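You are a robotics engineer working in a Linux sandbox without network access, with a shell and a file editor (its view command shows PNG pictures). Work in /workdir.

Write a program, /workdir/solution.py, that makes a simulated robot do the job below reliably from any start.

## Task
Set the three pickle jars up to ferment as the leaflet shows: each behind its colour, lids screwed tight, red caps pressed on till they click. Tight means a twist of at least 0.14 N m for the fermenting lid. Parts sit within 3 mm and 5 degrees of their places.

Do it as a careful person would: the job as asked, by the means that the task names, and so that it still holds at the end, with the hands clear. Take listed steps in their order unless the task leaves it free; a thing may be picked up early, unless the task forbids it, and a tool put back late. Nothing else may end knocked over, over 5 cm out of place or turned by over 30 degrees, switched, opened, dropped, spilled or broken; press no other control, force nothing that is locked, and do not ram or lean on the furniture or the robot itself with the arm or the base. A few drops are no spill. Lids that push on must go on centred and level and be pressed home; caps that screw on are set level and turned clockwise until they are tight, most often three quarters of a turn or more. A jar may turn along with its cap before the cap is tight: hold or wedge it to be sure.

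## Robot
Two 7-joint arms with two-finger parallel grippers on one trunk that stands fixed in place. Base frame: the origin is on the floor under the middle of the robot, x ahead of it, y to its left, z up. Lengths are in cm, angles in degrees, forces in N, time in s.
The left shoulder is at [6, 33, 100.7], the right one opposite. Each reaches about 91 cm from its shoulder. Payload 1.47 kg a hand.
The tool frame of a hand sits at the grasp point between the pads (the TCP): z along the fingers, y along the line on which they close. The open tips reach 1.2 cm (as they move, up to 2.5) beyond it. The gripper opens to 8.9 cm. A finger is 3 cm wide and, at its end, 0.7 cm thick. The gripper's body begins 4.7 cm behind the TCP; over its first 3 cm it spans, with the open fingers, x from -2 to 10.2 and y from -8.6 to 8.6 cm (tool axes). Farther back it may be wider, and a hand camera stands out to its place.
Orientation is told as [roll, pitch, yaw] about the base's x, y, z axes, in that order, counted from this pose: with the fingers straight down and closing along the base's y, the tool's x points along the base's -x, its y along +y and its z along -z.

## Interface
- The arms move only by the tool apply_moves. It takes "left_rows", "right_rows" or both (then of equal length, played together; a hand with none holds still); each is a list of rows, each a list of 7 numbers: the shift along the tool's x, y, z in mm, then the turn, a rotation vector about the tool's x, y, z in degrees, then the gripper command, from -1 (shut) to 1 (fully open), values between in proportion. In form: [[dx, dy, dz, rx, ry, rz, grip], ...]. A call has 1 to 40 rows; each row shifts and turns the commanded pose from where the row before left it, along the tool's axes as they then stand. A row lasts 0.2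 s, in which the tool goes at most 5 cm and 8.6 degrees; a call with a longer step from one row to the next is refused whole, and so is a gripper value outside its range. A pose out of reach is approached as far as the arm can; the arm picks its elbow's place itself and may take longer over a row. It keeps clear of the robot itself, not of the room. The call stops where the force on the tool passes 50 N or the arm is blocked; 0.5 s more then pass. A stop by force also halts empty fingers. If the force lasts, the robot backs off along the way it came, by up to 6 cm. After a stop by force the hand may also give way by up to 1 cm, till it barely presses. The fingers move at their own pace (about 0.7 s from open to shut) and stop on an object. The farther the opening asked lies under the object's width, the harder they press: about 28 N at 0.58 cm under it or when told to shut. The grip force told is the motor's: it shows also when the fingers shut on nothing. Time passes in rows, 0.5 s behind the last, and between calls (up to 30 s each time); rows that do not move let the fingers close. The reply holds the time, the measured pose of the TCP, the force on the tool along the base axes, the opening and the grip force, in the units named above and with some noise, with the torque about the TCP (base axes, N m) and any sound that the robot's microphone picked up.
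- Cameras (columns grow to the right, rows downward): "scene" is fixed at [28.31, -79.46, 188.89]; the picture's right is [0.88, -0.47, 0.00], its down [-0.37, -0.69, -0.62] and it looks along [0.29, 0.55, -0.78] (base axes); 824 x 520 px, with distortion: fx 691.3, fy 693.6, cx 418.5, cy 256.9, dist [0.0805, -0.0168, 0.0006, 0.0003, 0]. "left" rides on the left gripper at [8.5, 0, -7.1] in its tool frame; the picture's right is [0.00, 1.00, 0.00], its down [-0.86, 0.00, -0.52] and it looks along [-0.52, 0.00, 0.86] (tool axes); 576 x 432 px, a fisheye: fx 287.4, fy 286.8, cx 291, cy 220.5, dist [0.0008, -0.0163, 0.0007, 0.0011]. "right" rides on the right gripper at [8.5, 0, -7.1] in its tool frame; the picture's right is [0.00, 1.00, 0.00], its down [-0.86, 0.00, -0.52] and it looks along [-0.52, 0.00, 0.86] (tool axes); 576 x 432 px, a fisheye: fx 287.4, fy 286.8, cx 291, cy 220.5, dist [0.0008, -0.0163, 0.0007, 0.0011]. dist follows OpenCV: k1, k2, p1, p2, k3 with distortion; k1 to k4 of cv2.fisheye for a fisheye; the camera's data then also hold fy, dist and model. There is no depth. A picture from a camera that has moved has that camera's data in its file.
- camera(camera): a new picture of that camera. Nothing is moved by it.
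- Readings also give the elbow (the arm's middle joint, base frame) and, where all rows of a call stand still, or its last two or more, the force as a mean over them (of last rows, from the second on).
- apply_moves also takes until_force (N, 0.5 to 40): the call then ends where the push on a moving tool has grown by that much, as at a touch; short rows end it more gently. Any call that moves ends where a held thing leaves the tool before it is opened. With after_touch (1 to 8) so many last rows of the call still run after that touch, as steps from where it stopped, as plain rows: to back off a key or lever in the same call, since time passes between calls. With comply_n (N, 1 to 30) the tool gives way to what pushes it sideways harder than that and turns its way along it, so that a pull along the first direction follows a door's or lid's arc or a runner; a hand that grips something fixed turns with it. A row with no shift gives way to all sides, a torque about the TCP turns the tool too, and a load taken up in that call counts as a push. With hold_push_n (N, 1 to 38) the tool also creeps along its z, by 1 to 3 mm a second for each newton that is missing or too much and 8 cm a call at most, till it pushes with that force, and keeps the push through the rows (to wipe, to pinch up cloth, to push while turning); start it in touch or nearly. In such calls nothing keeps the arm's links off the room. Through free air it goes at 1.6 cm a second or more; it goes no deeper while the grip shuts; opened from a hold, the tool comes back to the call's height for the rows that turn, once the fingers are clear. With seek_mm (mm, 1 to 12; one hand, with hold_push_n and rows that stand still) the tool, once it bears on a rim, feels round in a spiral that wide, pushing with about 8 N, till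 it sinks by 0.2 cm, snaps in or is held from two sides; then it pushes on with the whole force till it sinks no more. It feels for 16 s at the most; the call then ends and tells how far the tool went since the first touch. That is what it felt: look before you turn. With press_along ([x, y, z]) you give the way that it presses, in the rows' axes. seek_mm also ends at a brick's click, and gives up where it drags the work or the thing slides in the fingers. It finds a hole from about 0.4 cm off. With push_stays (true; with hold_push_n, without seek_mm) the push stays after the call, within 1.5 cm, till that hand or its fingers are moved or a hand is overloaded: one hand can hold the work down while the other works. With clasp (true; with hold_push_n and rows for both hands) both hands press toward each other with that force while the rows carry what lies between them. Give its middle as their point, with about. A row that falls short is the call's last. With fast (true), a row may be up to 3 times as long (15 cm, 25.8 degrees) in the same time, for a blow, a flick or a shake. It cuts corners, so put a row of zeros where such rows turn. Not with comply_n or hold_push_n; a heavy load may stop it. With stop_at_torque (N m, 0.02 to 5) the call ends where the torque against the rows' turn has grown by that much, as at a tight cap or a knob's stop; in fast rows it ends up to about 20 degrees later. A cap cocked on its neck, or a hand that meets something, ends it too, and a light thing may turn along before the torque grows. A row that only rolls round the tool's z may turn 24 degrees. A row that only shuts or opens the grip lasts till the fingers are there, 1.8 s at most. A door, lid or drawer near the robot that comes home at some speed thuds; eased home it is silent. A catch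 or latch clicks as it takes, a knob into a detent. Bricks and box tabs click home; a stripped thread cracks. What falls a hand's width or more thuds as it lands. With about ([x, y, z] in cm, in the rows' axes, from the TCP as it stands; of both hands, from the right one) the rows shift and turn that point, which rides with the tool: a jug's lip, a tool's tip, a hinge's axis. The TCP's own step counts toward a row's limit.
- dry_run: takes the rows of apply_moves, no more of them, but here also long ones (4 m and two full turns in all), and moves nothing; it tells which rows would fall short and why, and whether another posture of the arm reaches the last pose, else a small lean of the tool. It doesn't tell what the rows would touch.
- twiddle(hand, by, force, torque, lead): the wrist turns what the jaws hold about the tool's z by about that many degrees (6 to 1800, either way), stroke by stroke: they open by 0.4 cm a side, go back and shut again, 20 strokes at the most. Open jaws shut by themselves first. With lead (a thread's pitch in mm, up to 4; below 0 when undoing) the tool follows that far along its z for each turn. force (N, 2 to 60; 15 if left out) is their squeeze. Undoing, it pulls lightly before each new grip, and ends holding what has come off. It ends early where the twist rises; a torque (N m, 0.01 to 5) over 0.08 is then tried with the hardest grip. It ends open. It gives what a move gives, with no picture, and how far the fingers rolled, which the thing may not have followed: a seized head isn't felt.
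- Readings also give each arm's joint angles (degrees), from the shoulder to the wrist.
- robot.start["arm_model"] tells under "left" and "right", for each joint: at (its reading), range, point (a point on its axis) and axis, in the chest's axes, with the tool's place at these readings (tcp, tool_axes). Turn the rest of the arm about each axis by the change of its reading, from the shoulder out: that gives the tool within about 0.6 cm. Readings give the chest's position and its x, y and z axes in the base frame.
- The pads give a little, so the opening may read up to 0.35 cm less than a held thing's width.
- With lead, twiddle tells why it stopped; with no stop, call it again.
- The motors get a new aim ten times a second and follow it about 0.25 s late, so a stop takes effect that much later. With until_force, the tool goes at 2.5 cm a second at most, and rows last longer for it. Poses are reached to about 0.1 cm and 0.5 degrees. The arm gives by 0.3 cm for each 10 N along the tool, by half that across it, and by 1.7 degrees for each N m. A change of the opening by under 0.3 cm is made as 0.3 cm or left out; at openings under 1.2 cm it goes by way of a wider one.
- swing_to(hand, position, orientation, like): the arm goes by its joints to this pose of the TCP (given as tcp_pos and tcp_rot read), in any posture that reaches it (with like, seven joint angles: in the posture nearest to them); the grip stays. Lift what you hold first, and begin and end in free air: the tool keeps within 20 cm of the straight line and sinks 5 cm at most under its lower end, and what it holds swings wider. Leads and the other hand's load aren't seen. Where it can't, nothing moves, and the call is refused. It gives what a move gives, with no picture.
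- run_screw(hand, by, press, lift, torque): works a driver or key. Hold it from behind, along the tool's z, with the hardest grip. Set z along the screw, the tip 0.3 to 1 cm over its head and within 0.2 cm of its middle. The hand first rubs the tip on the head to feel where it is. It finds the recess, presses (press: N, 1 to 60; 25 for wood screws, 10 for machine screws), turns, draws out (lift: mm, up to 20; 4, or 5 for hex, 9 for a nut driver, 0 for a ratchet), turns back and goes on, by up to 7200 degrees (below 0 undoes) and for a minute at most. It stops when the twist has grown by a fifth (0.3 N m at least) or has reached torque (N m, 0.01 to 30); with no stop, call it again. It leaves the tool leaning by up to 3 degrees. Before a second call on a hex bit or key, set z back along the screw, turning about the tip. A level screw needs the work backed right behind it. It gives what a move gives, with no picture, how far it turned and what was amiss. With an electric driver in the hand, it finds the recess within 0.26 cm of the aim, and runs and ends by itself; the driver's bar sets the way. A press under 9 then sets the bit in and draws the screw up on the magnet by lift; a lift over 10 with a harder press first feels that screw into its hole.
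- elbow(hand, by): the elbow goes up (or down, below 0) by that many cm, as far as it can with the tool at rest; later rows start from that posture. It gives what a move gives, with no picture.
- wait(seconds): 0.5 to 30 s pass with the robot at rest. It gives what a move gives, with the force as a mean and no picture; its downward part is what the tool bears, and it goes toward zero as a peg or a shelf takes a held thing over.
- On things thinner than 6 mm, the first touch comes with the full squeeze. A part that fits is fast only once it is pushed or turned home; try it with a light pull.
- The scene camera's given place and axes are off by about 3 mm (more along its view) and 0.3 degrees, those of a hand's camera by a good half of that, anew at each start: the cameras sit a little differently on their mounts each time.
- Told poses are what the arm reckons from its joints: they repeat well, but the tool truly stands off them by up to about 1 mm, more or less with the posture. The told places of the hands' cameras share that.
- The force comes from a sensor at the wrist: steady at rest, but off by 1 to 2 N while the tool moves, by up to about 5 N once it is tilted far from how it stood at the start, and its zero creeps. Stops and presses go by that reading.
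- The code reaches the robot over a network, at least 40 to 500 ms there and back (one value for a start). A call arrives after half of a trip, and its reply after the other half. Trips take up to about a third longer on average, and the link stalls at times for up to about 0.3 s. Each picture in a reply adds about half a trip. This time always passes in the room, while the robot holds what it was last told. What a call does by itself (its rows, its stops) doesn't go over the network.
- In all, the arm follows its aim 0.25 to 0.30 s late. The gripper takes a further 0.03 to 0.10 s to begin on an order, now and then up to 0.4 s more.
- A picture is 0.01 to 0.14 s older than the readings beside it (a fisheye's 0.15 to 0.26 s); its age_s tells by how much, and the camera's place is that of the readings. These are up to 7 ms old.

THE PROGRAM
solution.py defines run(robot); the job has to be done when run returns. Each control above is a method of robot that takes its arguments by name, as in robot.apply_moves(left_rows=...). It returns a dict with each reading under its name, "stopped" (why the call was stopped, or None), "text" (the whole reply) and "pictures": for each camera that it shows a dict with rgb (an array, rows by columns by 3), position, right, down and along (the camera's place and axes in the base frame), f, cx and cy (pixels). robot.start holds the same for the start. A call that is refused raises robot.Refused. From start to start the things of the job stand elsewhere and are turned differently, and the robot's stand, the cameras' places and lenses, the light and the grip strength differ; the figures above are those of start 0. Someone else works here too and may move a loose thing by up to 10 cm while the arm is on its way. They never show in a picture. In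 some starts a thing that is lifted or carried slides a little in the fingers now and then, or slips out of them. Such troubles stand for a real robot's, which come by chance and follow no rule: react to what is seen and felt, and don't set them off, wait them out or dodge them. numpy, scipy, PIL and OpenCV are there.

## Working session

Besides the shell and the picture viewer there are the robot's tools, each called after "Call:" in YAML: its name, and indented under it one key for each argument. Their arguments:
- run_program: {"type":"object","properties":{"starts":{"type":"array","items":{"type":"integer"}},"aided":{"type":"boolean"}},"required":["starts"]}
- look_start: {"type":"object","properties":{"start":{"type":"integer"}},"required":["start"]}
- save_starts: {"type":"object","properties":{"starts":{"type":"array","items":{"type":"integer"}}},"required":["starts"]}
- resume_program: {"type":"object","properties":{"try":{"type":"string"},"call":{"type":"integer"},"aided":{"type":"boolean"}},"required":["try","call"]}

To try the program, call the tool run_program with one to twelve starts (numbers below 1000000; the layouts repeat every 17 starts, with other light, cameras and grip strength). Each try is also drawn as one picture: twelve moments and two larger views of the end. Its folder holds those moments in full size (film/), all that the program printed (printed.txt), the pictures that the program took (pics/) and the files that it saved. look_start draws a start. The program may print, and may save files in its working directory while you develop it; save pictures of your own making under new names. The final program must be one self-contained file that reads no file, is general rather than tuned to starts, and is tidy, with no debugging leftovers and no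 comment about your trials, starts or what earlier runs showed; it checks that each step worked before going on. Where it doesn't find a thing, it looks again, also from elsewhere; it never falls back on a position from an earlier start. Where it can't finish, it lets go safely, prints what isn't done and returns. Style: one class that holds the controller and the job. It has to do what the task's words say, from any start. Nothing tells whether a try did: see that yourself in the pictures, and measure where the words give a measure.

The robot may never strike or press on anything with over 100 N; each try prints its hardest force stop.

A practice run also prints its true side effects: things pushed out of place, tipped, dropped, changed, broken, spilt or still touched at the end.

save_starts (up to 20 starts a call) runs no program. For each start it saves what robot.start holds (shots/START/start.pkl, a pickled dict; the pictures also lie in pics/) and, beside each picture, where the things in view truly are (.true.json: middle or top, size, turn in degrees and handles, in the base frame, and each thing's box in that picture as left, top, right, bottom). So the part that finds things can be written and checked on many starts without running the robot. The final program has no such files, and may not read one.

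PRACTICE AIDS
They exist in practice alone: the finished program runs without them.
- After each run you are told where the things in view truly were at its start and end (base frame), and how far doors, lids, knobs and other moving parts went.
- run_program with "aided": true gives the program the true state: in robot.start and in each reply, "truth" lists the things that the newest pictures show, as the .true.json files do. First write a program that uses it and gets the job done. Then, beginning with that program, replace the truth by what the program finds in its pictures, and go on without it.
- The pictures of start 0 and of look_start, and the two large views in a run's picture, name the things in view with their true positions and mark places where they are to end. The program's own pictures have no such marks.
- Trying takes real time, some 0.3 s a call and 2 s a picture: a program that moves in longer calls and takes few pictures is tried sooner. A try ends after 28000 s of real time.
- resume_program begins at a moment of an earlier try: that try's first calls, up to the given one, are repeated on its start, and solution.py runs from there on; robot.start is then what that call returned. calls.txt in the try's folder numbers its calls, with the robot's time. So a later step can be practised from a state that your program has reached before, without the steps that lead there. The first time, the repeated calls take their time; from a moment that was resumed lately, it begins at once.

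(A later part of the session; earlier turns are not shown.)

```bash
cd /workdir && cat dev/src/e_next.py
```

```text
# ---------------------------------------------------------------- choosing the next move

ORDER = ("jar", "lid", "airlock", "float", "cap")
# Heights of a part's foot over the stand's: at its first touch, when it is let go, and in the end.
TOUCH = {"jar": 3.4, "lid": 11.0, "airlock": 12.3, "float": 19.9, "cap": 19.9}
RELEASE = {"jar": 1.0, "lid": 10.0, "airlock": 10.5, "float": 18.1, "cap": 18.7}
SEAT = {"jar": 1.0, "lid": 9.6, "airlock": 10.5, "float": 15.0, "cap": 18.7}


def seat(scene, colour, kind, heights=SEAT):
    """A part in its place over the pocket behind a colour."""
    local = [POCKET_PITCH * (COLOURS.index(colour) - 1), POCKET_BACK, heights[kind]]
    return Record(kind=kind, colour=colour if kind == "jar" else None, stacked=True,
                  p=scene.stand.p + scene.stand.R @ local, R=scene.stand.R)


def bearer(scene, colour):
    """The thing that takes the next part at a colour."""
    count = scene.built[colour]
    return seat(scene, colour, ORDER[min(count, 3) - 1]) if count else scene.stand


def obstacles(scene, loose=None, built=None):
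    """Height maps of the scene with these loose parts, and so many parts stacked at each colour."""
    stacks = [seat(scene, colour, kind) for colour, count in (built or scene.built).items() for kind in ORDER[:count]]
    return height_maps(scene.floor, scene.fixed + [scene.stand] + stacks + (scene.loose if loose is None else loose))


def others(scene, *parts):
    return [other for other in scene.loose if all(other is not part for part in parts)]


def obstacles_at_its_turn(scene, part):
    rank = ORDER.index(part.kind)
    later = [other for other in scene.loose if ORDER.index(other.kind) > rank]
    return obstacles(scene, later, dict.fromkeys(COLOURS, rank + 1))


def open_colours(scene, part):
    return [colour for colour in COLOURS
            if scene.built[colour] <= ORDER.index(part.kind) and part.colour in (None, colour)]


def seat_maps(scene, part, colour):
    """What is in the hand's way at a seat; the stack under the part itself is not."""
    rank = ORDER.index(part.kind)
    built = {c: 0 if c == colour else max(scene.built[c], rank) for c in COLOURS}
    return obstacles(scene, [other for other in others(scene, part) if ORDER.index(other.kind) >= rank], built)


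def move_to_seat(scene, options, colour, maps):
    if not options:
        return None
    goal = seat(scene, colour, options[0].part.kind, RELEASE)
    move = best_move(options, goal.p, [goal.R] if goal.kind == "jar" else spun(15), maps)
    if move:
        move.colour = colour
    return move


def free_spots(scene, part, maps):
    """Level, empty places on the table or a mat, the handiest first."""
    room = 3.0 if part.kind in ("jar", "airlock") else 2.0
    top = cv2.dilate(maps[..., -1], disc(room))
    level = (top - cv2.erode(maps[..., 0], disc(room + 1)) < 0.1) & (top < scene.table + 1.5)
    things = np.array([thing.p for thing in scene.fixed + [scene.stand] if thing.kind != "leaflet"])
    low, high = things[:, :2].min(0) - [11, 10], things[:, :2].max(0) + [0, 10]
    spots = [np.r_[point[:2], z] for point, z, flat in
             zip(*(array[::10, ::10].reshape(-1, *array.shape[2:]) for array in (plane_points(0), top, level)))
             if flat and np.all(point[:2] > low) and np.all(point[:2] < high)]
    handy = np.array([60.0, (part.p[1] + scene.stand.p[1]) / 2])
    spread = []
    for spot in sorted(spots, key=lambda spot: np.linalg.norm(spot[:2] - handy)):
        if all(np.linalg.norm(spot - other) > 5 for other in spread):
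            spread.append(spot)
    return spread


def move_aside(scene, part, options=None):
    """A move to a free place from which the part can be taken straight to its seat, or None."""
    now, later = obstacles(scene, others(scene, part)), obstacles_at_its_turn(scene, part)
    options = options or grasps(part, now)
    seats = {colour: seat_maps(scene, part, colour) for colour in open_colours(scene, part)}
    rests = [(0 * Z, [R]) for R in spun(15)] if part.kind == "jar" else [(0 * Z, spun(15))]
    if part.kind in LYING:
        tipped = [R @ turn(90 * Y) for R in spun(30)]
        rests += [(RADIUS[part.kind] * Z - HEIGHT[part.kind] / 2 * R[:, 2], [R]) for R in tipped]
    moves = []
    for spot in free_spots(scene, part, now) if options else ():
        for offset, attitudes in rests:
            move = best_move(options, spot + offset, attitudes, now)
            if move:
                resting = moved(part, move.p, move.R)
                again = grasps(resting, later)
                onward = [move_to_seat(scene, again, colour, maps) for colour, maps in seats.items()]
                if any(onward):
                    wobbly = part.kind == "airlock" and not is_lying(resting)
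                    move.cost += np.mean([step.cost if step else 15 for step in onward]) + 8 * wobbly
                    move.colour = None
                    moves.append(move)
        if len(moves) >= 8:
            break
    return min(moves, key=lambda move: move.cost, default=None)


def lowest_cost(options):
    return options[0].cost if options else np.inf


def make_way(scene, part):
    """A move that takes a part, or else a neighbour that hems it in, to a better place."""
    move = move_aside(scene, part)
    neighbours = [o for o in others(scene, part) if np.linalg.norm(middle(o) - middle(part)) < 14]
    groups = [[o] for o in neighbours] + [list(pair) for pair in permutations(neighbours, 2)]
    for group in groups:
        if not move and grasps(part, obstacles(scene, others(scene, part, *group))):
            move = move_aside(scene, group[0])
    return move


def next_move(scene, kind):
    """The next move toward seating the parts of a kind, or None if there is none."""
    for part in scene.loose:
        if part.kind != kind and not hasattr(part, "settled"):
            part.settled = True
            late = lowest_cost(grasps(part, obstacles_at_its_turn(scene, part)))
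            now = lowest_cost(grasps(part, obstacles(scene, others(scene, part)))) if late > 6 else late
            move = make_way(scene, part) if late == np.inf or late > now + 5 else None
            if move and move.cost + 2 < late:
                del part.settled
                return move
    parts = [part for part in scene.loose if part.kind == kind and open_colours(scene, part)]
    colours = [colour for colour in COLOURS if scene.built[colour] == ORDER.index(kind)]
    table = []
    for part in parts:
        options = grasps(part, obstacles(scene, others(scene, part)))
        table.append({colour: move_to_seat(scene, options, colour, seat_maps(scene, part, colour))
                      for colour in open_colours(scene, part)})
    table += [{}] * (len(colours) - len(table))
    plans = ([row.get(colour) for row, colour in zip(rows, colours)] for rows in permutations(table))
    plan = min(plans, key=lambda moves: sum(move.cost if move else 100 for move in moves))
    if any(plan):
        return min(filter(None, plan), key=lambda move: 2 * move.grasp.cost - move.cost
                   - 0.05 * np.linalg.norm(move.p - SHOULDER[move.grasp.hand]))
    return next(filter(None, (make_way(scene, part) for part in parts)), None)


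def move_anywhere(scene, grip):
    """A move that rids the hand of its load."""
    move = move_aside(scene, grip.part, [grip])
    if not move:
        raise RuntimeError(f"there is no free place for the {grip.part.kind}")
    return move


def best_stroke(scene, colour, ready):
    """The hand, its lean and the longest run of clockwise spins for screwing a lid."""
    lid, strokes = seat(scene, colour, "lid"), []
    maps = seat_maps(scene, lid, colour)
    for hand, lean in product(SHOULDER, (0, 10, 20, 30)):
        held = hold(lid, lean, 0)
        runs = [[]]
        for spin in heading(lid.p - SHOULDER[hand]) + np.arange(120, -121, -10):
            cost = pose_cost(hand, *tool_pose(held, lid.p, turn(spin * Z)), 2 * RADIUS["lid"], maps, rise=4.0)
            runs = runs[:-1] + [runs[-1] + [spin]] if cost < 8 else runs + [[]]
        spins = max(runs, key=len)
        if len(spins) > 2:
            strokes.append(Record(hand=hand, held=held, spins=spins,
                                  cost=lean / 8 + 36 / (len(spins) - 1) - (hand in ready)))
    if not strokes:
        raise RuntimeError("no hand can turn the lid")
    return min(strokes, key=lambda stroke: stroke.cost)


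def best_press(scene, colour):
    """The hand, the place of its lowest finger edge from the TCP, and its axes for pressing a cap."""
    cap, presses = seat(scene, colour, "cap"), []
    maps = seat_maps(scene, cap, colour)
    for hand, lean, aside in product(SHOULDER, (8, 16, 24, 32, 40), (0, -25, 25)):
        R = aim(heading(cap.p - SHOULDER[hand]) + aside, lean)
        tip = R @ [-1.15, 0, finger_reach(0) - 0.35] - 0.35 * Z
        cost = pose_cost(hand, cap.p + HEIGHT["cap"] * Z - tip, R, 0.0, maps, rise=3.0)
        presses.append((cost + (lean / 18) ** 2, hand, tip, R))
    return min(presses, key=lambda press: press[0])[1:]


def read_scene(views, built):
    """All that the views show: the fixtures, how far each stack has got, and the loose parts."""
    stands = search("stand", None, 1, views, [TABLE_HEIGHT], [])
    if not stands:
        return None
    table = stands[0].p[2]
    fixed = search("leaflet", None, 1, views, [table + 0.5], [])
    fixed += [moved(mat, np.r_[mat.p[:2], table], mat.R) for mat in search("mat", None, 2, views, [table], fixed)]
    fixed += search("rack", None, 1, views, [table + 1], fixed)
    scene = Record(table=table, floor=np.float32(table + 8 * cloth_heaps(views, table)), stand=stands[0],
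                   fixed=fixed, loose=[], built=dict(built))
    for colour in COLOURS:
        while scene.built[colour]:
            top = seat(scene, colour, ORDER[scene.built[colour] - 1])
            if fit_resting(top, near_views(top, views, 2), rise=0.2).score > LEAST_SCORE:
                break
            scene.built[colour] -= 1
    wanted = [("jar", colour, int(scene.built[colour] == 0)) for colour in COLOURS]
    wanted += [(kind, None, sum(count <= ORDER.index(kind) for count in scene.built.values()))
               for kind in ("lid", "cap", "float", "airlock")]
    for kind, colour, count in wanted:
        if count:
            rest = [without(view, scene.loose) for view in views] if kind == "airlock" else views
            scene.loose += search(kind, colour, count, rest, [table, table + 1], stands + fixed + scene.loose)
    jars = [part for part in scene.loose if part.kind == "jar"]
    scene.loose = [face_label(part, views, jars) if part.kind == "jar" else
                   open_end_down(part, views) if part.kind == "float" and is_lying(part) else part
                   for part in scene.loose]
    return scene
```

```bash
cd /workdir && cat dev/src/f_job.py
```

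```text
# ---------------------------------------------------------------- the controller and the job

TABLE_HEIGHT = 74.0
SIDE = {"left": 1, "right": -1}
EASY_POSTURE = [0.0, -5.0, 0.0, 110.0, 0.0, 55.0, 0.0]
# Rows of places from which the cameras look at the table: x and the hand's tilt.
SURVEYS = (((82, 20), (58, 25)), ((90, 32), (68, 18), (50, 35)), ((76, 10), (62, 40)))
SNUG, TIGHT = 0.14, 0.27
THREAD_PITCH = 0.4
TRIES = 10
STILL = [0.0] * 6


class Fermenter:
    """Finds the parts with the hand cameras and stacks them on the stand, kind by kind."""

    def __init__(self, robot):
        self.robot, self.reply = robot, robot.start
        self.aims = {hand: self.pose(hand) for hand in SIDE}
        self.opening = dict.fromkeys(SIDE, OPEN)
        self.mount, self.gain = {}, {}
        self.parked = set()
        self.scene = None
        self.grip = None
        self.finished = set()
        self.turned = dict.fromkeys(COLOURS, 0.0)
        self.heard = ""

    # ------------------------------------------------------------ readings and plain moves

    def pose(self, hand):
        R = Rotation.from_euler("xyz", self.reply[hand + "_tcp_rot"], degrees=True).as_matrix()
        return np.array(self.reply[hand + "_tcp_pos"]), R @ TOOL_DOWN

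    def force(self, hand):
        return np.array(self.reply[hand + "_contact_force"])

    def rows_through(self, hand, poses, speed, spin):
        (p, R), rows = self.aims[hand], []
        for next_p, next_R in poses:
            turning = turn_vector(R.T @ next_R)
            count = int(max(np.linalg.norm(next_p - p) / speed, np.linalg.norm(turning) / spin)) + 1
            for _ in range(count):
                rows.append([*(10 * (next_p - p) @ R / count), *(turning / count)])
                R = R @ turn(turning / count)
            p = next_p
        return rows

    def play(self, hand, rows, **options):
        """Sends rows to one arm and tells why they were cut short, if they were."""
        grip = float(np.clip(2 * self.opening[hand] / OPEN - 1, -1, 1))
        rows = [[float(value) for value in row] + [grip] for row in rows]
        for first in range(0, len(rows), 40):
            self.reply = self.robot.apply_moves(**{hand + "_rows": rows[first:first + 40]}, **options)
            self.heard += str(self.reply.get("heard", ""))
            if self.reply["stopped"]:
                break
        return self.reply["stopped"]

    def move(self, hand, poses, speed=2.5, spin=8.0, settle=0, **options):
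        """Moves through poses, at most so many cm and degrees in a row."""
        self.parked.discard(hand)
        stopped = self.play(hand, self.rows_through(hand, poses, speed, spin) + [STILL] * settle, **options)
        self.aims[hand] = self.pose(hand) if stopped or self.fell_short() else poses[-1]
        return stopped

    def fell_short(self):
        return any("out of reach" in key for key in self.reply)

    def shift(self, hand, by, **options):
        p, R = self.aims[hand]
        return self.move(hand, [(p + by, R)], **options)

    def jaws(self, hand, opening):
        self.opening[hand] = min(opening, OPEN)
        self.play(hand, [STILL])
        return self.reply[hand + "_width"]

    def travel(self, hand, p, R):
        """Goes to a pose in free air, keeping the hand and its load over everything on the way."""
        for other in set(SIDE) - {hand} - self.parked:
            self.park(other)
        self.fly(hand, p, R)

    def hand_cloud(self, hand):
        """Points on the hand and its load, in the tool frame."""
        load = solids(self.grip.held) if self.grip and self.grip.hand == hand else []
        return np.vstack([hand_points(round(self.reply[hand + "_width"], 1)), *load])

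    def fly(self, hand, p, R):
        maps = obstacles(self.scene) if self.scene else np.full((*GRID, len(MARGINS)), TABLE_HEIGHT + 15)
        margin = (2, 0.9) if self.grip and self.grip.hand == hand else (3, 1.4)
        poses = route(hand, self.aims[hand], (p, R), self.hand_cloud(hand), maps, *margin)
        stopped = self.move(hand, poses[:1] + poses[::2] + poses[-2:], settle=1)
        if stopped:
            raise RuntimeError(f"the {hand} hand was stopped on its way: {stopped}")
        if self.is_off(hand, p, R, 0.2):
            self.aims[hand] = self.pose(hand)
            if self.move(hand, [(p, R)], speed=1.0, settle=1) or self.is_off(hand, p, R, 0.5):
                raise RuntimeError(f"the {hand} hand fell short of its goal")

    def is_off(self, hand, p, R, within):
        now_p, now_R = self.pose(hand)
        return np.linalg.norm(now_p - p) > within or np.linalg.norm(turn_vector(now_R.T @ R)) > 4 * within

    def trim(self, hand, point, goal, within=0.04):
        """Nudges the hand sideways till a point of the tool frame is plumb over a goal."""
        for _ in range(4):
            p, R = self.pose(hand)
            miss = (goal - p - R @ point) * [1, 1, 0]
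            if np.linalg.norm(miss) < within:
                break
            self.play(hand, [[*(7 * miss @ R), 0, 0, 0], STILL])

    def swing_to_rest(self, hand):
        """Brings an arm that is high up to its resting place, in an easy posture."""
        p, R = np.array([48.0, 48.0 * SIDE[hand], 106.0]), aim(20 * SIDE[hand], 10)
        angles = Rotation.from_matrix(R @ TOOL_DOWN).as_euler("xyz", degrees=True)
        self.reply = self.robot.swing_to(hand=hand, position=p.tolist(), orientation=angles.tolist(),
                                         like=[20.0 * SIDE[hand]] + EASY_POSTURE[1:])
        self.aims[hand] = self.pose(hand)
        self.parked.add(hand)

    def park(self, hand):
        self.fly(hand, np.array([48.0, 48.0 * SIDE[hand], 106.0]), aim(20 * SIDE[hand], 10))
        self.swing_to_rest(hand)

    # ------------------------------------------------------------ looking

    def snapshot(self, hand):
        picture = self.robot.camera(camera=hand)["pictures"][hand]
        return picture, *self.pose(hand), self.reply[hand + "_width"]

    def look(self, hand):
        return make_view(*self.snapshot(hand), self.mount[hand], self.gain[hand])

    def sweep(self, rows):
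        """Pictures of the whole table; the first sweep also calibrates the cameras."""
        views = []
        height = 110.0 if self.scene and max(self.scene.built.values()) > 2 else 106.0
        for hand, columns in (("right", [-40, -22, -4]), ("left", [50, 32, 14])):
            shots = []
            for x, tilt in rows:
                for y in columns:
                    p, R = np.array([x, y, height]) - aim(0, tilt) @ CAMERA, aim(0, tilt)
                    while posture(hand, p, R)[0] > LONGEST_STRETCH - 1:
                        p -= X
                    self.travel(hand, p, R)
                    if self.opening[hand] < OPEN:
                        self.jaws(hand, OPEN)
                    shots.append(self.snapshot(hand))
                columns.reverse()
            if hand not in self.mount:
                raw = [make_view(*shot, np.zeros(6), 1.0) for shot in shots]
                self.mount[hand], self.gain[hand] = mount_error(raw), white_balance(raw)
            views += [make_view(*shot, self.mount[hand], self.gain[hand]) for shot in shots]
        return views

    def survey(self):
        """Finds everything anew, looking from more places for as long as something is missing."""
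        views = []
        for rows in SURVEYS:
            views += self.sweep(rows)
            scene = read_scene(views, self.scene.built if self.scene else dict.fromkeys(COLOURS, 0))
            if scene:
                self.scene = scene
                found = len(scene.loose) + sum(scene.built.values())
                doubts = rows is SURVEYS[0] and not all(getattr(part, "sure", True) for part in scene.loose)
                if found == len(ORDER) * len(COLOURS) and not doubts:
                    return
        if not self.scene:
            raise RuntimeError("the stand is not to be seen")

    def confirm(self, part, views, least):
        """Measures a loose part where it was last seen; the newest view has to show it."""
        seen = fit_resting(part, views, rise=0.06)
        if agreement(seen, views[-1:]) < least or not right_colour(seen, views):
            raise RuntimeError(f"the {part.kind} is not where it was")
        part.p, part.R = seen.p, seen.R

    def look_with_load(self):
        """Measures how the held part sits in the fingers, and gives the view of what lies beyond it."""
        hand, held = self.grip.hand, self.grip.held
        if self.reply[hand + "_width"] < 2 * RADIUS[held.kind] - 0.55:
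            raise RuntimeError(f"the {held.kind} has left the fingers")
        view = self.look(hand)
        self.grip.held = held = fit_held(held, view)
        return without(view, [moved(held, view.p + view.R @ held.p, view.R @ held.R)])

    def held_foot(self):
        p, R = self.pose(self.grip.hand)
        return p + R @ self.grip.held.p

    # ------------------------------------------------------------ taking and setting down

    def pick(self, grasp):
        hand, part, width = grasp.hand, grasp.part, 2 * RADIUS[grasp.part.kind]
        p, R = tool_pose(grasp.held, part.p, part.R)
        rise = np.vstack(solids(part))[:, 2].max() + 1.5 - (p + hand_points(width) @ R.T)[:, 2].min()
        self.travel(hand, p + min(rise, 7.0) * Z, R)
        self.jaws(hand, width + JAW_ROOM)
        views = [self.look(hand)]
        self.confirm(part, views, 0.8 * LEAST_SCORE)
        p, R = tool_pose(grasp.held, part.p, part.R)
        if self.move(hand, [(p + (min(rise, 7.0) - 1) * Z, R), (p, R)], speed=0.5, settle=1, until_force=6):
            raise RuntimeError(f"something is in the way of the fingers at the {part.kind}")
        views.append(self.look(hand))
        self.confirm(part, views, 0.45 * LEAST_SCORE)
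        self.trim(hand, middle(grasp.held), middle(part), within=0.1)
        if abs(self.jaws(hand, width - 0.9) - width + 0.1) > 0.4:
            raise RuntimeError(f"the fingers did not close on the {part.kind}")
        p, R = self.pose(hand)
        held = moved(part, (part.p - p) @ R * [1, 0, 1], grasp.held.R)
        self.grip = Record(hand=hand, part=part, held=held, cost=0.0, view=without(views[-1], [part]))
        self.scene.loose = others(self.scene, part)

    def carry(self, p, R):
        self.travel(self.grip.hand, *tool_pose(self.grip.held, p, R))

    def lower(self, z, force):
        """Lowers the held part to a height or till it bears; tells how far over that height it is."""
        self.shift(self.grip.hand, (z - self.held_foot()[2]) * Z, speed=0.2, until_force=force)
        return self.held_foot()[2] - z

    def let_go(self):
        """Opens the fingers and lifts them off the part."""
        hand, held = self.grip.hand, self.grip.held
        p, R = self.pose(hand)
        part = moved(held, p + R @ held.p, R @ held.R)
        self.grip = None
        width = self.jaws(hand, 2 * RADIUS[part.kind] + JAW_ROOM)
        tips = p + np.vstack(finger_pieces(width)) @ R.T
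        self.shift(hand, (np.vstack(solids(part))[:, 2].max() + 1.5 - tips[:, 2].min()) * Z, speed=1.0, settle=1)
        return part

    def set_down(self, move):
        """Puts the held part on a free place."""
        self.carry(move.p + 1.5 * Z, move.R)
        self.look_with_load()
        self.carry(move.p + 1.0 * Z, move.R)
        if self.lower(move.p[2] - 0.25, 2.0) > 0.7:
            raise RuntimeError("something is in the way at the free place")
        part = self.let_go()
        part.settled = True
        self.scene.loose.append(moved(part, np.r_[part.p[:2], move.p[2]], move.R))

    # ------------------------------------------------------------ seating the parts

    def measure_top(self, colour, views):
        """The part that bears the next one at a colour, or the empty pocket, as the views show it."""
        count, top = self.scene.built[colour], bearer(self.scene, colour)
        jars = [seat(self.scene, other, "jar") for other in COLOURS if other != colour and self.scene.built[other]]
        seen = fit_widely(top, [without(view, jars) for view in views] if count < 2 else views)
        if seen.score < 0.7 * LEAST_SCORE:
            raise RuntimeError(f"the {top.kind} is not where it was")
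        if count:
            return seen
        self.scene.stand = seen
        return seat(self.scene, colour, "jar")

    def vantage(self, p, R, target):
        """A small, free step from a pose of the tool after which the camera sees a target past the load."""
        hand, view, maps = self.grip.hand, self.grip.view, obstacles(self.scene)
        forward, steps = unit(np.cross(Z, R[:, 1])), []
        for aside, up in product((-3.5 * forward, -3.5 * self.scene.stand.R[:, 1], 0 * Z, 2.5 * forward), (1.5, 4.0)):
            step = aside + max(depths(maps, p + aside + self.hand_cloud(hand) @ R.T)[0] + 0.7, up) * Z
            edges = np.vstack(list(outline(target, (p + step + R @ CAMERA - target.p) @ target.R).values()))
            local = (target.p + edges[:, 0] @ target.R.T - p - step) @ R
            excess = max(posture(hand, p + step, R)[0] - LONGEST_STRETCH, 0)
            steps.append((0.02 * step[2] + 0.005 * len(steps) + excess
                          - visible(view, view.p + local @ view.R.T).mean(), step))
        return min(steps, key=lambda pair: pair[0])[1]

    def line_up(self, move):
        """Brings the held part just over its seat, going by what the hand's camera shows of both."""
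        hand, kind, views = self.grip.hand, self.grip.held.kind, []
        over = seat(self.scene, move.colour, kind, TOUCH).p + Z
        for offset in (self.vantage(*tool_pose(self.grip.held, over, move.R), bearer(self.scene, move.colour)), 0 * Z):
            self.carry(over + offset, move.R)
            views.append(self.look_with_load())
            below = self.measure_top(move.colour, views)
            over[:2] = below.p[:2]
            if kind == "jar":
                move.R = below.R
        self.move(hand, [tool_pose(self.grip.held, over - 0.6 * Z, move.R)], speed=0.3, settle=1)
        self.trim(hand, self.grip.held.p, over)

    def insert(self, move):
        """Lowers the held part into its seat, feeling for it if the part bears on a rim."""
        hand, kind = self.grip.hand, self.grip.held.kind
        for _ in range(3):
            self.line_up(move)
            goal = seat(self.scene, move.colour, kind, RELEASE).p[2]
            beyond = 0.0 if kind == "float" else 0.3
            if all(self.lower(goal - beyond, force) > beyond + 0.5 for force in (3.0, 5.0)):
                down = -Z @ self.aims[hand][1]
                self.play(hand, [STILL] * 10, hold_push_n=8, seek_mm=4, press_along=down.tolist())
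                self.aims[hand] = self.pose(hand)
            if self.held_foot()[2] < goal + 0.5:
                return
            self.shift(hand, 2 * Z, speed=0.5)
        raise RuntimeError(f"the {kind} does not go into its seat")

    def press(self, hand, most, click=False):
        """Pushes straight down, by steps, up to a force or a click, and then eases off."""
        self.play(hand, [STILL] * 2)
        (start, R), rest, self.heard = self.pose(hand), self.force(hand), ""
        for _ in range(16):
            push, p = self.force(hand) - rest, self.pose(hand)[0]
            if push[2] > most - 1 or (click and self.clicked()) or p[2] < start[2] - 1.0:
                break
            aside = (0.5 * (start - p) + 0.04 * push) * [1, 1, 0]
            if self.shift(hand, aside - min(0.4, (most - push[2]) / 12) * Z, speed=0.2, settle=2):
                break
        self.move(hand, [(start, R)], speed=0.3)
        return self.clicked()

    def clicked(self):
        return "snap" in self.heard or "click" in self.heard

    def seat_part(self, move):
        hand, kind = self.grip.hand, self.grip.held.kind
        self.insert(move)
        if kind == "airlock":
            self.press(hand, 8)
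        if kind == "cap" and self.press(hand, 26, click=True):
            self.finished.add((move.colour, "cap"))
        self.let_go()
        self.scene.built[move.colour] += 1
        seen = fit_widely(seat(self.scene, move.colour, kind, RELEASE if kind == "lid" else SEAT), [self.look(hand)])
        if seen.score < 0.7 * LEAST_SCORE:
            raise RuntimeError(f"the {kind} does not show in its seat")

    def twist(self, hand, axis):
        """The torque on the resting hand about the upright line through a point."""
        lever = (self.pose(hand)[0] - axis) / 100
        return self.reply[hand + "_ft_torque"][2] + np.cross(lever, self.force(hand))[2]

    def turn_tight(self, hand, axis, rest, room):
        """Turns the gripped lid on by small steps; tells whether it came to bear the tight twist."""
        (p, R), angle = self.aims[hand], 0.0
        while angle < room:
            angle += np.clip(25 * (TIGHT - self.twist(hand, axis) + rest) - 2, 1.0, 3.0)
            self.move(hand, [(axis + turn(-angle * Z) @ (p - axis), turn(-angle * Z) @ R)], settle=5)
            if self.twist(hand, axis) - rest > TIGHT:
                return True
        return False

    def tighten(self, colour):
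        """Screws a lid down in strokes till the twist shows that it is tight."""
        lid = seat(self.scene, colour, "lid", RELEASE)
        stroke = best_stroke(self.scene, colour, set(SIDE) - self.parked)
        hand, width, first = stroke.hand, 2 * RADIUS["lid"], stroke.spins[0]

        def at(spin, rise=0.0):
            sunk = THREAD_PITCH * min(self.turned[colour] + first - spin, 360) / 360
            return tool_pose(stroke.held, lid.p + (rise - sunk) * Z, turn(spin * Z))

        self.travel(hand, *at(first, 4.0))
        self.jaws(hand, width + JAW_ROOM)
        views = []
        for rise in (3.0, 0.0):
            views.append(self.look(hand))
            seen = fit_resting(lid, views, rise=0.3)
            if agreement(seen, views[-1:]) < LEAST_SCORE:
                raise RuntimeError("the lid is not on its jar")
            lid.p[:2] = seen.p[:2]
            if self.move(hand, [at(first, rise), at(first)], speed=0.5, settle=1, until_force=6):
                raise RuntimeError("something is in the way of the fingers at the lid")
        for _ in range(int(1000 / (first - stroke.spins[-1]))):
            self.move(hand, [at(first)], settle=6)
            rest, before = self.twist(hand, lid.p), self.pose(hand)[1]
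            if abs(self.jaws(hand, width - 0.9) - width + 0.1) > 0.4:
                raise RuntimeError("the fingers did not close on the lid")
            snug = self.move(hand, [at(spin, -0.1) for spin in stroke.spins[:-1]], spin=5.1, stop_at_torque=SNUG)
            angle = (30 - turn_vector(self.pose(hand)[1] @ before.T)[2]) % 360 - 30
            tight = snug and self.turn_tight(hand, lid.p, rest, min(first - stroke.spins[-1] - angle, 30))
            self.jaws(hand, width + JAW_ROOM)
            if tight:
                self.finished.add((colour, "lid"))
                self.shift(hand, 4 * Z)
                return
            self.move(hand, [at(spin) for spin in stroke.spins[::-1] if first - spin < angle + 5])
            self.turned[colour] += angle
        raise RuntimeError("the lid does not get tight")

    def press_cap(self, colour):
        """Presses a cap home with the tips of the shut fingers."""
        cap = seat(self.scene, colour, "cap")
        hand, tip, R = best_press(self.scene, colour)
        self.travel(hand, cap.p + (HEIGHT["cap"] + 3) * Z - tip, R)
        self.jaws(hand, OPEN)
        cap = fit_widely(cap, [self.look(hand)])
        if cap.score < LEAST_SCORE:
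            raise RuntimeError("the cap is not on its airlock")
        self.jaws(hand, 0.0)
        top = cap.p + HEIGHT["cap"] * Z - tip
        self.move(hand, [(top + Z, R), (top - 0.5 * Z, R)], speed=0.3, until_force=3)
        clicked = self.press(hand, 40, click=True)
        self.shift(hand, 3 * Z)
        if not clicked:
            raise RuntimeError("the cap did not click")
        self.finished.add((colour, "cap"))

    # ------------------------------------------------------------ the job

    def undone(self):
        """What is left to do, in the leaflet's order: a colour, a kind and whether it is in place."""
        return [(colour, kind, self.scene.built[colour] > rank) for rank, kind in enumerate(ORDER)
                for colour in COLOURS if self.scene.built[colour] <= rank
                or (kind in ("lid", "cap") and (colour, kind) not in self.finished)]

    def step(self):
        tasks = self.undone()
        kind = tasks[0][1]
        for colour, other, in_place in tasks:
            if other == kind and in_place:
                return self.tighten(colour) if kind == "lid" else self.press_cap(colour)
        move = next_move(self.scene, kind)
        if not move:
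            raise RuntimeError(f"there is no way to bring a {kind} to its seat")
        self.pick(move.grasp)
        return self.seat_part(move) if move.colour else self.set_down(move)

    def free_hands(self):
        """Sets down what is still held and takes the hands away, high over whatever may have moved."""
        if self.grip:
            hand, held = self.grip.hand, self.grip.held
            if self.jaws(hand, self.opening[hand]) > 2 * RADIUS[held.kind] - 0.55:
                self.set_down(move_anywhere(self.scene, self.grip))
            self.grip = None
        if self.scene:
            self.scene.floor = np.maximum(self.scene.floor, np.float32(self.scene.table + 11))
        for hand in set(SIDE) - self.parked:
            self.park(hand)

    def inspect(self):
        """Checks from above that all the caps are in their places."""
        stand = self.scene.stand.p
        hand = min(SIDE, key=lambda hand: hand in self.parked)
        R = aim(heading(stand - SHOULDER[hand]), 25)
        self.travel(hand, stand + 40 * Z - R @ CAMERA, R)
        self.jaws(hand, OPEN)
        view = self.look(hand)
        if any(fit_widely(seat(self.scene, colour, "cap"), [view]).score < LEAST_SCORE for colour in COLOURS):
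            raise RuntimeError("a cap is not in its place")
        self.park(hand)

    def run(self):
        for hand in SIDE:
            self.swing_to_rest(hand)
        for attempt in range(TRIES + 1):
            try:
                self.free_hands()
                if attempt < TRIES:
                    self.survey()
                    while self.undone():
                        self.step()
                    self.inspect()
                    return print("All three jars are set up.")
            except (RuntimeError, self.robot.Refused) as trouble:
                print("Trouble:", trouble)
        left = self.undone() if self.scene else [(colour, "jar", False) for colour in COLOURS]
        print("Not done:", ", ".join(f"{kind} at {colour} not {'fast' if there else 'in place'}"
                                     for colour, kind, there in left))


def run(robot):
    Fermenter(robot).run()
```

```bash
cd /workdir && cat dev/src/z_debug.py; cat dev/log.sh dev/why.sh; cat dev/lib.py; ls runs | tail -30
```

```text
# ================================================================ development logging
import pickle, builtins, traceback, time as _time
np.set_printoptions(precision=2, suppress=True, linewidth=200)
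_S = Record(truth=[], n=0, looks=[], calls=0, quiet=0, k=0, all={}, first=1)
def _log(*a):
    with open("log.txt", "a") as f: builtins.print(*a, file=f)
def print(*a):
    _log("PRINT", *a); builtins.print(str(" ".join(map(str, a)))[-110:])
_NAME = {'cap':'dust cap','float':'airlock float','lid':'fermenting lid','airlock':'airlock','stand':'jar stand','purple':'red cabbage jar','orange':'carrot jar','green':'gherkin jar'}
def _err(part):
    C = [t for t in _S.truth if t['name'] == _NAME.get(part.colour or part.kind)]
    s = f"{part.colour or ''}{part.kind} {middle(part)} sc {getattr(part,'score',0):.2f} tilt {angle_between(part.R[:,2],Z):.1f}"
    if not C: return s
    t = min(C, key=lambda t: np.linalg.norm(t['centre'] - middle(part)))
    return s + f" ERR {middle(part) - t['centre']} ttilt {t['tilt']}" + (f" dyaw {wrap(heading(part.R[:,0]) - t['yaw']):.1f}" if part.kind in ('jar', 'stand') else f" tyaw {t['yaw']}")
class _Robot:
    def __init__(s, r): s.r = r; s.start = r.start; s.Refused = r.Refused
    def __getattr__(s, name):
        def call(**kw):
            _S.calls += 1
            try: L = getattr(s.r, name)(**kw)
            except s.Refused as e: _log("  REFUSED", name, e); raise
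            if name == 'camera':
                _S.truth = L.get('truth') or []; _S.n = _S.calls; _S.k += 1
                for t in _S.truth: _S.all[t['name'], round(t['centre'][0]), round(t['centre'][1])] = t
                return L
            h = kw.get('hand') or ('left' if 'left_rows' in kw else 'right')
            extra = {k[:50]: str(v)[:70] for k, v in L.items() if not k.startswith(('left_', 'right_', 'chest')) and k not in ('text', 'truth', 'pictures', 'time', 'stopped') and 'joints allow' not in k and 'stopped' not in k}
            _log(f"  .{_S.calls} t{L['time']:.0f} {name[:2]} {h[0]}{len(kw.get(h+'_rows',[]))}", *[f"{k[:5]}={v}" for k, v in kw.items() if np.isscalar(v) and k != 'hand'], np.array(L[h+'_tcp_pos']), L[h+'_tcp_rot'], 'F', L[h+'_contact_force'], 'T', L[h+'_ft_torque'], 'w', L[h+'_width'], 'q', [round(q) for q in L[h+'_joint angles']], (L['stopped'] or '')[8:100], extra or '')
            return L
        return call
def _wrap_method(name, before=None, after=None):
    f = getattr(Fermenter, name)
    def g(self, *a, **k):
        if before: _log(name.upper(), before(self, *a, **k))
        r = f(self, *a, **k)
        if after:
            t = after(self, r, *a, **k)
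            if t: _log(' ' + name, t)
        return r
    setattr(Fermenter, name, g)
def _wrap_function(name, after):
    f = globals()[name]
    def g(*a, **k):
        r = f(*a, **k); t = after(r, *a, **k)
        if t: _log(' ' + name, f'#{_S.n}', t)
        return r
    globals()[name] = g
def _keep(tag, part, views, start=None):
    _S.looks.append((tag, part, [v.n for v in views], start, _S.truth))
def _fit_resting(r, part, views, rise=0.5):
    if not _S.quiet:
        _keep('rest', r, views, part); return _err(r) + f" moved {r.p - part.p}"
_fit_widely = fit_widely
def fit_widely(part, views, *a, **k):
    _S.quiet += 1; r = _fit_widely(part, views, *a, **k); _S.quiet -= 1
    if not _S.quiet: _log(' fw', f'#{_S.n}', _fit_resting(r, part, views))
    return r
def _fit_held(r, held, view, *a):
    w = moved(r, view.p + view.R @ r.p, view.R @ r.R); _keep('held', w, [view], held)
    return _err(w) + f" slid {r.p - held.p} {turn_vector(r.R @ held.R.T)[1]:.1f}"
_shots = {}
def _make_view(r, picture, p, R, width, mount, gain):
    r.n = picture['n']; _shots[r.n] = ({k: v for k, v in picture.items() if k != 'rgb'}, p, R, width, mount, gain)
_wrap_function('fit_resting', _fit_resting); _wrap_function('fit_held', _fit_held); _wrap_function('make_view', _make_view)
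_read_scene = read_scene
def read_scene(views, *a):
    _S.quiet = 1; sc = _read_scene(views, *a); _S.quiet = 0
    if sc:
        _log('SCENE', [v.n for v in views], sc.built, *[f"\n    {p.colour or ''}{p.kind} {middle(p)} {p.score:.2f} {'L' * int(is_lying(p))} {getattr(p, 'sure', '')}" for p in [sc.stand] + sc.fixed + sc.loose])
        pickle.dump(sc, open(f'scene{"" if _S.first else _S.calls}.pkl', 'wb'))
        if _S.first and _S.all: pickle.dump(list(_S.all.values()), open('truth0.pkl', 'wb'))
        _S.first = 0
    return sc
def _snap(self, r, hand): r[0]['n'] = _S.n; r[0]['k'] = _S.k; r[0]['hand'] = hand
_wrap_method('snapshot', after=_snap)
_wrap_method('pick', lambda s, g: f"{g.part.colour or ''}{g.part.kind} {middle(g.part)} {g.hand} lean {g.lean} cost {g.cost:.1f}")
_wrap_method('set_down', lambda s, m: f"{m.p}")
_wrap_method('line_up', lambda s, m, *a: m.colour)
_wrap_method('tighten', lambda s, c: c); _wrap_method('press_cap', lambda s, c: c); _wrap_method('press', lambda s, *a, **k: a)
_wrap_method('turn_tight', after=lambda s, r, h, axis, rest, room: f"{r} {s.twist(h, axis) - rest:.2f} turned {[round(v) for v in s.turned.values()]} room {room:.0f}")
_wrap_method('lower', after=lambda s, r, *a, **k: f"{r:.2f} foot {s.held_foot()}")
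def _step(s):
    pickle.dump({k: v for k, v in vars(s).items() if k not in ('robot', 'reply')}, open(f'state{_S.calls}.pkl', 'wb')) if STATES else 0
    return f'after call {_S.calls}'
_wrap_method('step', _step)
STATES = 0; RESUME = None
def run(robot):
    try:
        f = Fermenter(_Robot(robot))
        if RESUME:
            import zlib, base64
            vars(f).update(pickle.loads(zlib.decompress(base64.b64decode(RESUME))))
            try:
                while f.undone(): f.step()
            except RuntimeError as e: print('FAILED', e)
        else: f.run()
    except Exception: print("CRASH", traceback.format_exc())
    _shots[-1] = ({'k': _S.k},)
    pickle.dump((_shots, _S.looks), open('looks.pkl', 'wb')); _log('END cpu', _time.process_time())
#!/bin/bash
# log.sh run [from to]: without calls, or all lines between two call numbers
f=/workdir/runs/$1/log.txt
if [ -z "$2" ]; then grep -v '^  \.\|^    \|^STEP' $f; else awk -v a=$2 -v b=$3 '/^  \.[0-9]/{n=substr($1,2)+0} n>=a&&n<=b' $f | sed 's/ q \[[^]]*\]//'; fi | sed 's/, / /g; s/  */ /g; s/\[ /[/g; s/ \]/]/g; s/fit_resting/fr/; s/fit_held/fh/; s/ tilt 0.0//; s/ ttilt 0//; s/\b0\././g' | cut -c1-${W:-170}
#!/bin/bash
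for r in "$@"; do for d in /workdir/runs/$r*; do b=$(basename $d); if grep -q "Starting over\|CRASH\|FAILED\|Trouble" $d/log.txt; then echo "== $b"; W=${W:-150} /workdir/dev/log.sh $b 0 9999 | grep -B${B:-3} "Starting over\|CRASH\|FAILED\|Trouble"; fi; done; done
import glob, os, pickle, sys
_d=os.path.dirname(os.path.abspath(__file__))
for _f in sorted(glob.glob(_d+'/src/[a-y]_*.py')): exec(compile(open(_f).read(),_f,'exec'))
from cam import survey, tile
def load(run):
    V,T=survey(run);out=[]
    for vs in (V[:6],V[6:]):
        views=[make_view(v,*v['pose'],OPEN,np.zeros(6),1) for v in vs]
        e,g=mount_error(views),white_balance(views)
        out+=[make_view(v,*v['pose'],OPEN,e,g) for v in vs]
    return out,T
NAME={'cap':'dust cap','float':'airlock float','lid':'fermenting lid','airlock':'airlock','stand':'jar stand','purple':'red cabbage jar','orange':'carrot jar','green':'gherkin jar'}
def vs_truth(part,T):
    n=NAME.get(part.colour if part.kind=='jar' else part.kind);C=[t for t in T if t['name']==n]
    if not C: return None,np.zeros(3)
    t=min(C,key=lambda t:np.linalg.norm(t['centre']-middle(part)));return t,middle(part)-t['centre']
def draw(view,parts,at=None,size=50,zoom=4,name=None):
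    im=np.clip(view.rgb[...,::-1],0,255).astype(np.uint8) if name is None else np.clip(filtered(view,name)*2.5,0,255).astype(np.uint8)[...,None].repeat(3,2)
    c=project(view,middle(parts[0]) if at is None else at)
    M=np.array([[zoom,0,(size-c[0])*zoom],[0,zoom,(size-c[1])*zoom]]);im=cv2.warpAffine(im,M,(int(2*size*zoom),)*2,flags=cv2.INTER_CUBIC)
    for part in parts:
        f=match_edges(part,view,2)
        if f:
            for q,o,w in zip(project(view,f[0]),f[2],f[3]):
                w=w*np.exp(-(o/2)**2);cv2.circle(im,tuple(int(round(x)) for x in M@[*q,1]),1,(255*(1-w),255*w,255*(1-w)),-1)
    return im
np.set_printoptions(precision=2,suppress=True,linewidth=170)
009_start3
009_start4
009_start5
009_start6
009_start7
009_start8
009_start9
010_start12
010_start13
011_start12
011_start13
012_start13
013_start12
013_start13
013_start14
013_start15
013_start16
013_start4
014_start0
014_start1
014_start11
014_start14
014_start15
014_start2
014_start3
014_start5
014_start6
014_start7
014_start8
014_start9
```

```bash
cd /workdir && B=4 W=200 dev/why.sh 014 | cut -c1-220
```

```text
== 014_start1
 .281 t586 ap r40 [85.3 -23.58 83.4] [-17.5 33.4 136.2] F [.0 .2 -.4] T [-.05 -.04 -.02] w 8.88 
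 .282 t587 ap r5 [87.22 -22.33 82.19] [-19.2 33.8 134.0] F [-.2 .1 -.2] T [-.04 -.03 -.01] w 8.88 
 .283 t589 ap r1 [87.21 -22.33 82.17] [-19.2 33.8 134.0] F [-.2 .3 -.3] T [-.05 -.04 -.02] w 4.28 
 fr #284 airlock [86.56 -21.02 75.69] sc .02 tilt 90.5 ERR [-.54 -2.82 -.01] ttilt 90 tyaw -147.0 moved [-.31 -.1 .]
PRINT Trouble: the airlock is not where it was
--
 .396 t852 ap l1 [68.94 26.08 92.3] [-.2 62.9 179.9] F [.2 -.6 1.9] T [.04 .25 .07] w 4.28 
 .397 t854 ap l7 [68.97 26.06 97.51] [-.1 63.0 180.0] F [.1 -.7 1.7] T [.04 .23 .07] w 4.28 
 fw #398 airlock [70.41 26.13 89.15] sc .60 ERR [.11 .13 -.05] tyaw -126.0 moved [-.07 .09 -.03]
STEP after call 398
PRINT Trouble: there is no way to bring a airlock to its seat
--
 float [56.04 12.13 75.93] .74 
 float [73.05 -27.14 75.19] .65 L True 
 airlock [87.35 -18.25 75.7] .45 L 
STEP after call 468
PRINT Trouble: there is no way to bring a airlock to its seat
--
 float [53.3 -17.21 75.87] .77 
 float [73.03 -27.1 75.16] .64 L True 
 airlock [87.37 -18.24 75.69] .48 L 
STEP after call 498
PRINT Trouble: there is no way to bring a airlock to its seat
== 014_start14
 .351 t741 ap l40 [51.67 2.7 86.13] [1.5 20.5 143.1] F [-.5 .6 .7] T [-.07 -.02 -.01] w 6.72 
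 .352 t744 ap l11 [52.49 -6.86 82.01] [.2 23.9 135.0] F [-.3 .8 1.3] T [-.07 .02 -.02] w 6.72 
 .353 t746 ap l1 [52.48 -6.85 82.01] [.2 23.9 135.0] F [-.5 .7 1.4] T [-.05 .01 -.01] w 3.12 
 fr #354 float [52.5 -6.89 75.9] sc .01 ERR [-3.1 -8.49 .1] tyaw 80.0 moved [-.14 .1 .]
PRINT Trouble: the float is not where it was
--
 .495 t1091 ap r1 [68.9 -7.04 97.5] [.0 12.0 -165.0] F [-.8 .8 -.8] T [-.1 -.11 -.02] w 3.08 
 .496 t1092 ap r4 [68.86 -7.04 100.32] [.0 12.1 -165.0] F [-.3 .7 -.9] T [-.09 -.03 -.02] w 3.08 
 fw #497 float [68.62 -7.07 90.79] sc .26 ERR [-.28 -.17 -.01] tyaw -74.0 moved [-.42 -.11 .]
STEP after call 497
PRINT Trouble: there is no way to bring a float to its seat
--
 cap [61.73 -33.28 75.92] .83 
 cap [61.11 -26.9 75.8] .83 
 cap [61.72 -20.54 75.85] .82 
STEP after call 596
PRINT Trouble: there is no way to bring a float to its seat
--
 leaflet [49.81 -34.75 74.01] .71 
 mat [68.01 30.55 74.47] .73 
 rack [65.78 3.45 76.21] .37 
STEP after call 695
PRINT Trouble: there is no way to bring a float to its seat
== 014_start15
 .314 t645 ap l9 until=5.0 [68.99 14.41 94.23] [.1 30.4 165.0] F [-.1 -.5 1.0] T [.08 .01 .06] w 3.25 in row 4 (left hand): the force on the tool changed by as much as was asked; the commanded p 
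 lower 1.74 foot [69.1 14.38 85.93]
 .315 t662 ap l10 hold_=8 seek_=4 [69.06 14.4 94.24] [.0 31.7 165.0] F [3.1 -1.1 7.8] T [.12 -.28 .09] w 3.25 {'the left tool went since the first touch': '[.03 .0 .01]'}
 .316 t664 ap l5 [68.78 14.35 95.4] [.1 30.5 165.0] F [.1 -1.0 -.1] T [.12 .01 .08] w 3.25 
PRINT Trouble: the airlock does not go into its seat
== 014_start7
 .344 t720 ap r26 [71.88 -5.56 81.95] [-7.2 1.3 169.6] F [.1 .4 -.3] T [-.05 .02 .0] w 4.29 
 .345 t721 ap r2 [72.04 -5.4 82.72] [-7.7 1.5 168.6] F [.1 .4 -.5] T [-.04 .02 -.01] w 4.29 
 .346 t722 ap r1 [72.04 -5.41 82.68] [-7.7 1.5 168.6] F [-.1 .3 -.4] T [-.03 .0 -.01] w 4.29 
 fr #347 airlock [69.77 -4.81 76.62] sc .10 tilt 90.2 ERR [3.57 6.79 -.08] ttilt 91 tyaw 153.0 moved [.02 -.2 -.]
PRINT Trouble: the airlock is not where it was
--
LINE_UP orange
 .390 t830 ap r30 [63.56 12.64 97.58] [173.2 87.9 -7.0] F [-1.6 1.7 -1.7] T [.08 -.27 -.2] w 3.4 
 fh #391 airlock [64.89 12.66 93.54] sc .53 tilt .3 ERR [.09 .06 -.16] ttilt 1 tyaw 17.0 slid [-.08 -.04 .14] -.0
 fw #391 lid [67.84 13.28 85.05] sc .00 ERR [-.26 .58 .05] tyaw -143.0 moved [-.35 .68 .]
PRINT Trouble: the lid is not where it was
== 014_start9
 .374 t904 ap r1 [84.1 -27.87 77.24] [-.1 26.4 -178.1] F [-.5 .1 .0] T [-.01 -.08 .0] w 2.12 
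SET_DOWN [56. -5.8 75.01]
 .375 t910 ap r24 [56.6 -2.15 79.6] [1.1 26.2 -89.9] F [3.6 -6.9 14.8] T [-.18 .16 .14] w 2.12 
 .376 t912 ap r3 [56.71 -2.14 79.44] [.9 25.9 -89.9] F [6.7 -11.1 26.6] T [-.17 .27 .19] w 2.12 
PRINT Trouble: the right hand fell short of its goal
 .377 t913 ap r1 [56.65 -2.03 79.42] [.4 26.1 -89.9] F [7.1 -8.9 25.1] T [-.13 .18 .13] w 2.12 
SET_DOWN [56. -5.8 75.01]
 .378 t916 ap r6 [56.53 -1.85 79.39] [.3 26.3 -89.8] F [6.7 -7.1 24.5] T [-.02 .19 .13] w 2.12 
 .379 t917 ap r2 [56.45 -1.81 79.37] [.9 26.7 -89.8] F [10.1 -6.0 34.0] T [.01 .27 .1] w 2.12 
PRINT Trouble: the right hand fell short of its goal
 .380 t918 ap r1 [56.41 -1.78 79.36] [.9 26.7 -89.7] F [9.6 -6.0 34.0] T [.07 .3 .12] w 2.12 
SET_DOWN [56. -5.8 75.01]
 .381 t921 ap r6 [56.31 -1.72 79.35] [.8 26.8 -89.6] F [8.2 -5.6 34.4] T [.1 .32 .11] w 2.12 
 .382 t923 ap r2 [56.29 -1.67 79.34] [.5 26.2 -89.8] F [9.2 -5.2 44.3] T [.18 .36 .09] w 2.12 
PRINT Trouble: the right hand fell short of its goal
 .383 t924 ap r1 [56.24 -1.66 79.34] [.4 26.3 -89.8] F [8.8 -5.1 44.5] T [.16 .4 .1] w 2.12 
SET_DOWN [56. -5.8 75.01]
 .384 t926 ap r6 [56.19 -1.58 79.32] [.3 26.3 -89.8] F [7.9 -4.9 44.5] T [.22 .43 .09] w 2.12 
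 .385 t928 ap r2 [56.27 -1.53 79.39] [.3 26.4 -89.6] F [.8 -.1 .6] T [-.01 .08 .04] w 2.12 in row 2 (right hand): the force on the tool passed its limit at 55 N (the readings are from {'stops so far':
PRINT Trouble: the right hand fell short of its goal
--
 .388 t933 ap r2 [56.26 -1.88 79.02] [.1 26.4 -89.9] F [4.6 -.2 14.7] T [.21 .21 -.01] w 2.12 {'stops so far': '1 the hardest at 55 N'}
 fh #389 float [56.26 -4.02 76.93] sc .53 tilt 89.6 ERR [.06 -.02 .03] ttilt 89 tyaw -3.0 slid [-.05 -. -.04] .0
 .390 t936 ap r6 [56.31 -1.92 78.94] [.0 26.7 -89.8] F [1.9 -3.3 22.9] T [.28 .38 .1] w 2.12 {'stops so far': '1 the hardest at 55 N'}
 .391 t937 ap r2 [56.3 -1.83 78.94] [.5 26.4 -89.6] F [.0 -6.2 35.1] T [.41 .52 .11] w 2.12 {'stops so far': '1 the hardest at 55 N'}
PRINT Trouble: the right hand fell short of its goal
```

```bash
cd /workdir && grep -n "" runs/014_start9/log.txt | sed -n '/\.36[0-9] t/,/\.377 t/p' | cut -c1-260 | head -40; ls runs/014_start9 | head -60; ls runs/014_start9/film
```

```text
457:  .361 t878 ap r3 [67.98 -0.73 99.35] [0.3, 24.2, -150.1] F [-0.4, 0.1, 0.0] T [-0.01, -0.07, -0.01] w 2.12 q [16, 28, 14, 84, -8, 44, 2]  
458:  .362 t879 ap r2 [67.9  -0.67 99.37] [0.3, 24.3, -150.1] F [-0.1, 0.0, -0.2] T [0.01, -0.03, 0.0] w 2.12 q [16, 28, 14, 84, -8, 44, 2]  
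459:  .363 t883 ap r12 until=3.0 [68.   -0.66 96.93] [0.3, 24.2, -150.1] F [-0.5, -0.1, -0.1] T [0.02, -0.08, 0.01] w 2.08 q [16, 29, 14, 87, -9, 41, 3]  
460: lower -0.13 foot [68.17 -0.59 91.91]
461:  .364 t884 ap r1 [68.   -0.65 96.97] [0.3, 24.2, -150.1] F [-0.3, 0.0, -0.1] T [0.01, -0.06, 0.01] w 3.12 q [16, 29, 14, 87, -9, 41, 3]  
462:  .365 t886 ap r4 [67.97 -0.72 99.87] [0.3, 24.3, -150.1] F [-0.2, -0.2, 0.0] T [0.03, -0.04, 0.02] w 3.12 q [16, 28, 14, 84, -8, 45, 2]  
463: fw #366 float [68.   -0.62 90.73] sc 0.39 tilt 0.0 ERR [-0.1  -0.12  2.63] ttilt 0 tyaw -82.0 moved [-0.04 -0.04 -0.  ]
464:STEP after call 366
465:PICK float [ 81.99 -28.    75.16] right lean 116 cost 2.3
466:  .367 t894 ap r30 [ 84.21 -27.98  80.63] [-0.4, 26.2, -178.7] F [-0.2, -0.2, 0.1] T [0.02, -0.03, 0.02] w 3.12 q [2, 58, 3, 65, -5, 31, 6]  
467:  .368 t896 ap r1 [ 84.2  -27.98  80.62] [-0.4, 26.2, -178.7] F [-0.2, 0.0, 0.1] T [0.0, -0.04, 0.01] w 3.12 q [2, 58, 3, 65, -5, 31, 6]  
468: fit_resting #369 float [ 82.04 -27.98  75.14] sc 0.77 tilt 90.0 ERR [ 0.14 -0.08  0.14] ttilt 89 tyaw -90.0 moved [ 0.05  0.01 -0.02]
469:  .370 t899 ap r9 until=6 [ 84.23 -27.92  77.26] [-0.1, 26.4, -178.1] F [-0.5, 0.0, 0.0] T [0.01, -0.08, 0.01] w 3.12 q [2, 62, 2, 64, -6, 28, 5]  
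470: fit_resting #371 float [ 82.02 -27.98  75.13] sc 0.75 tilt 90.0 ERR [ 0.12 -0.08  0.13] ttilt 89 tyaw -90.0 moved [-0.02 -0.   -0.01]
471:  .372 t901 ap r2 [ 84.23 -27.92  77.27] [-0.1, 26.4, -178.1] F [-0.2, 0.1, 0.0] T [-0.02, -0.04, 0.01] w 3.12 q [2, 62, 2, 64, -6, 28, 5]  
472:  .373 t903 ap r2 [ 84.13 -27.85  77.24] [-0.1, 26.4, -178.1] F [-0.5, 0.1, -0.1] T [0.0, -0.08, 0.01] w 3.12 q [2, 62, 2, 64, -6, 28, 5]  
473:  .374 t904 ap r1 [ 84.1  -27.87  77.24] [-0.1, 26.4, -178.1] F [-0.5, 0.1, 0.0] T [-0.01, -0.08, 0.0] w 2.12 q [2, 62, 2, 64, -6, 28, 5]  
474:SET_DOWN [56.   -5.8  75.01]
475:  .375 t910 ap r24 [56.6  -2.15 79.6 ] [1.1, 26.2, -89.9] F [3.6, -6.9, 14.8] T [-0.18, 0.16, 0.14] w 2.12 q [-17, 42, 46, 112, -10, 27, -63]  
476:  .376 t912 ap r3 [56.71 -2.14 79.44] [0.9, 25.9, -89.9] F [6.7, -11.1, 26.6] T [-0.17, 0.27, 0.19] w 2.12 q [-16, 42, 46, 111, -10, 27, -63]  
477:PRINT Trouble: the right hand fell short of its goal
478:  .377 t913 ap r1 [56.65 -2.03 79.42] [0.4, 26.1, -89.9] F [7.1, -8.9, 25.1] T [-0.13, 0.18, 0.13] w 2.12 q [-17, 42, 46, 110, -10, 28, -63]  
calls.txt
film
film.png
log.txt
looks.pkl
pics
printed.txt
scene.pkl
solution.py
state133.pkl
state152.pkl
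state186.pkl
state205.pkl
state239.pkl
state261.pkl
state285.pkl
state30.pkl
state329.pkl
state347.pkl
state366.pkl
state46.pkl
state62.pkl
state80.pkl
state99.pkl
truth0.pkl
00_0s.png
01_26s.png
02_70s.png
03_121s.png
04_157s.png
05_209s.png
06_295s.png
07_374s.png
08_468s.png
09_584s.png
10_821s.png
11_937s.png
```

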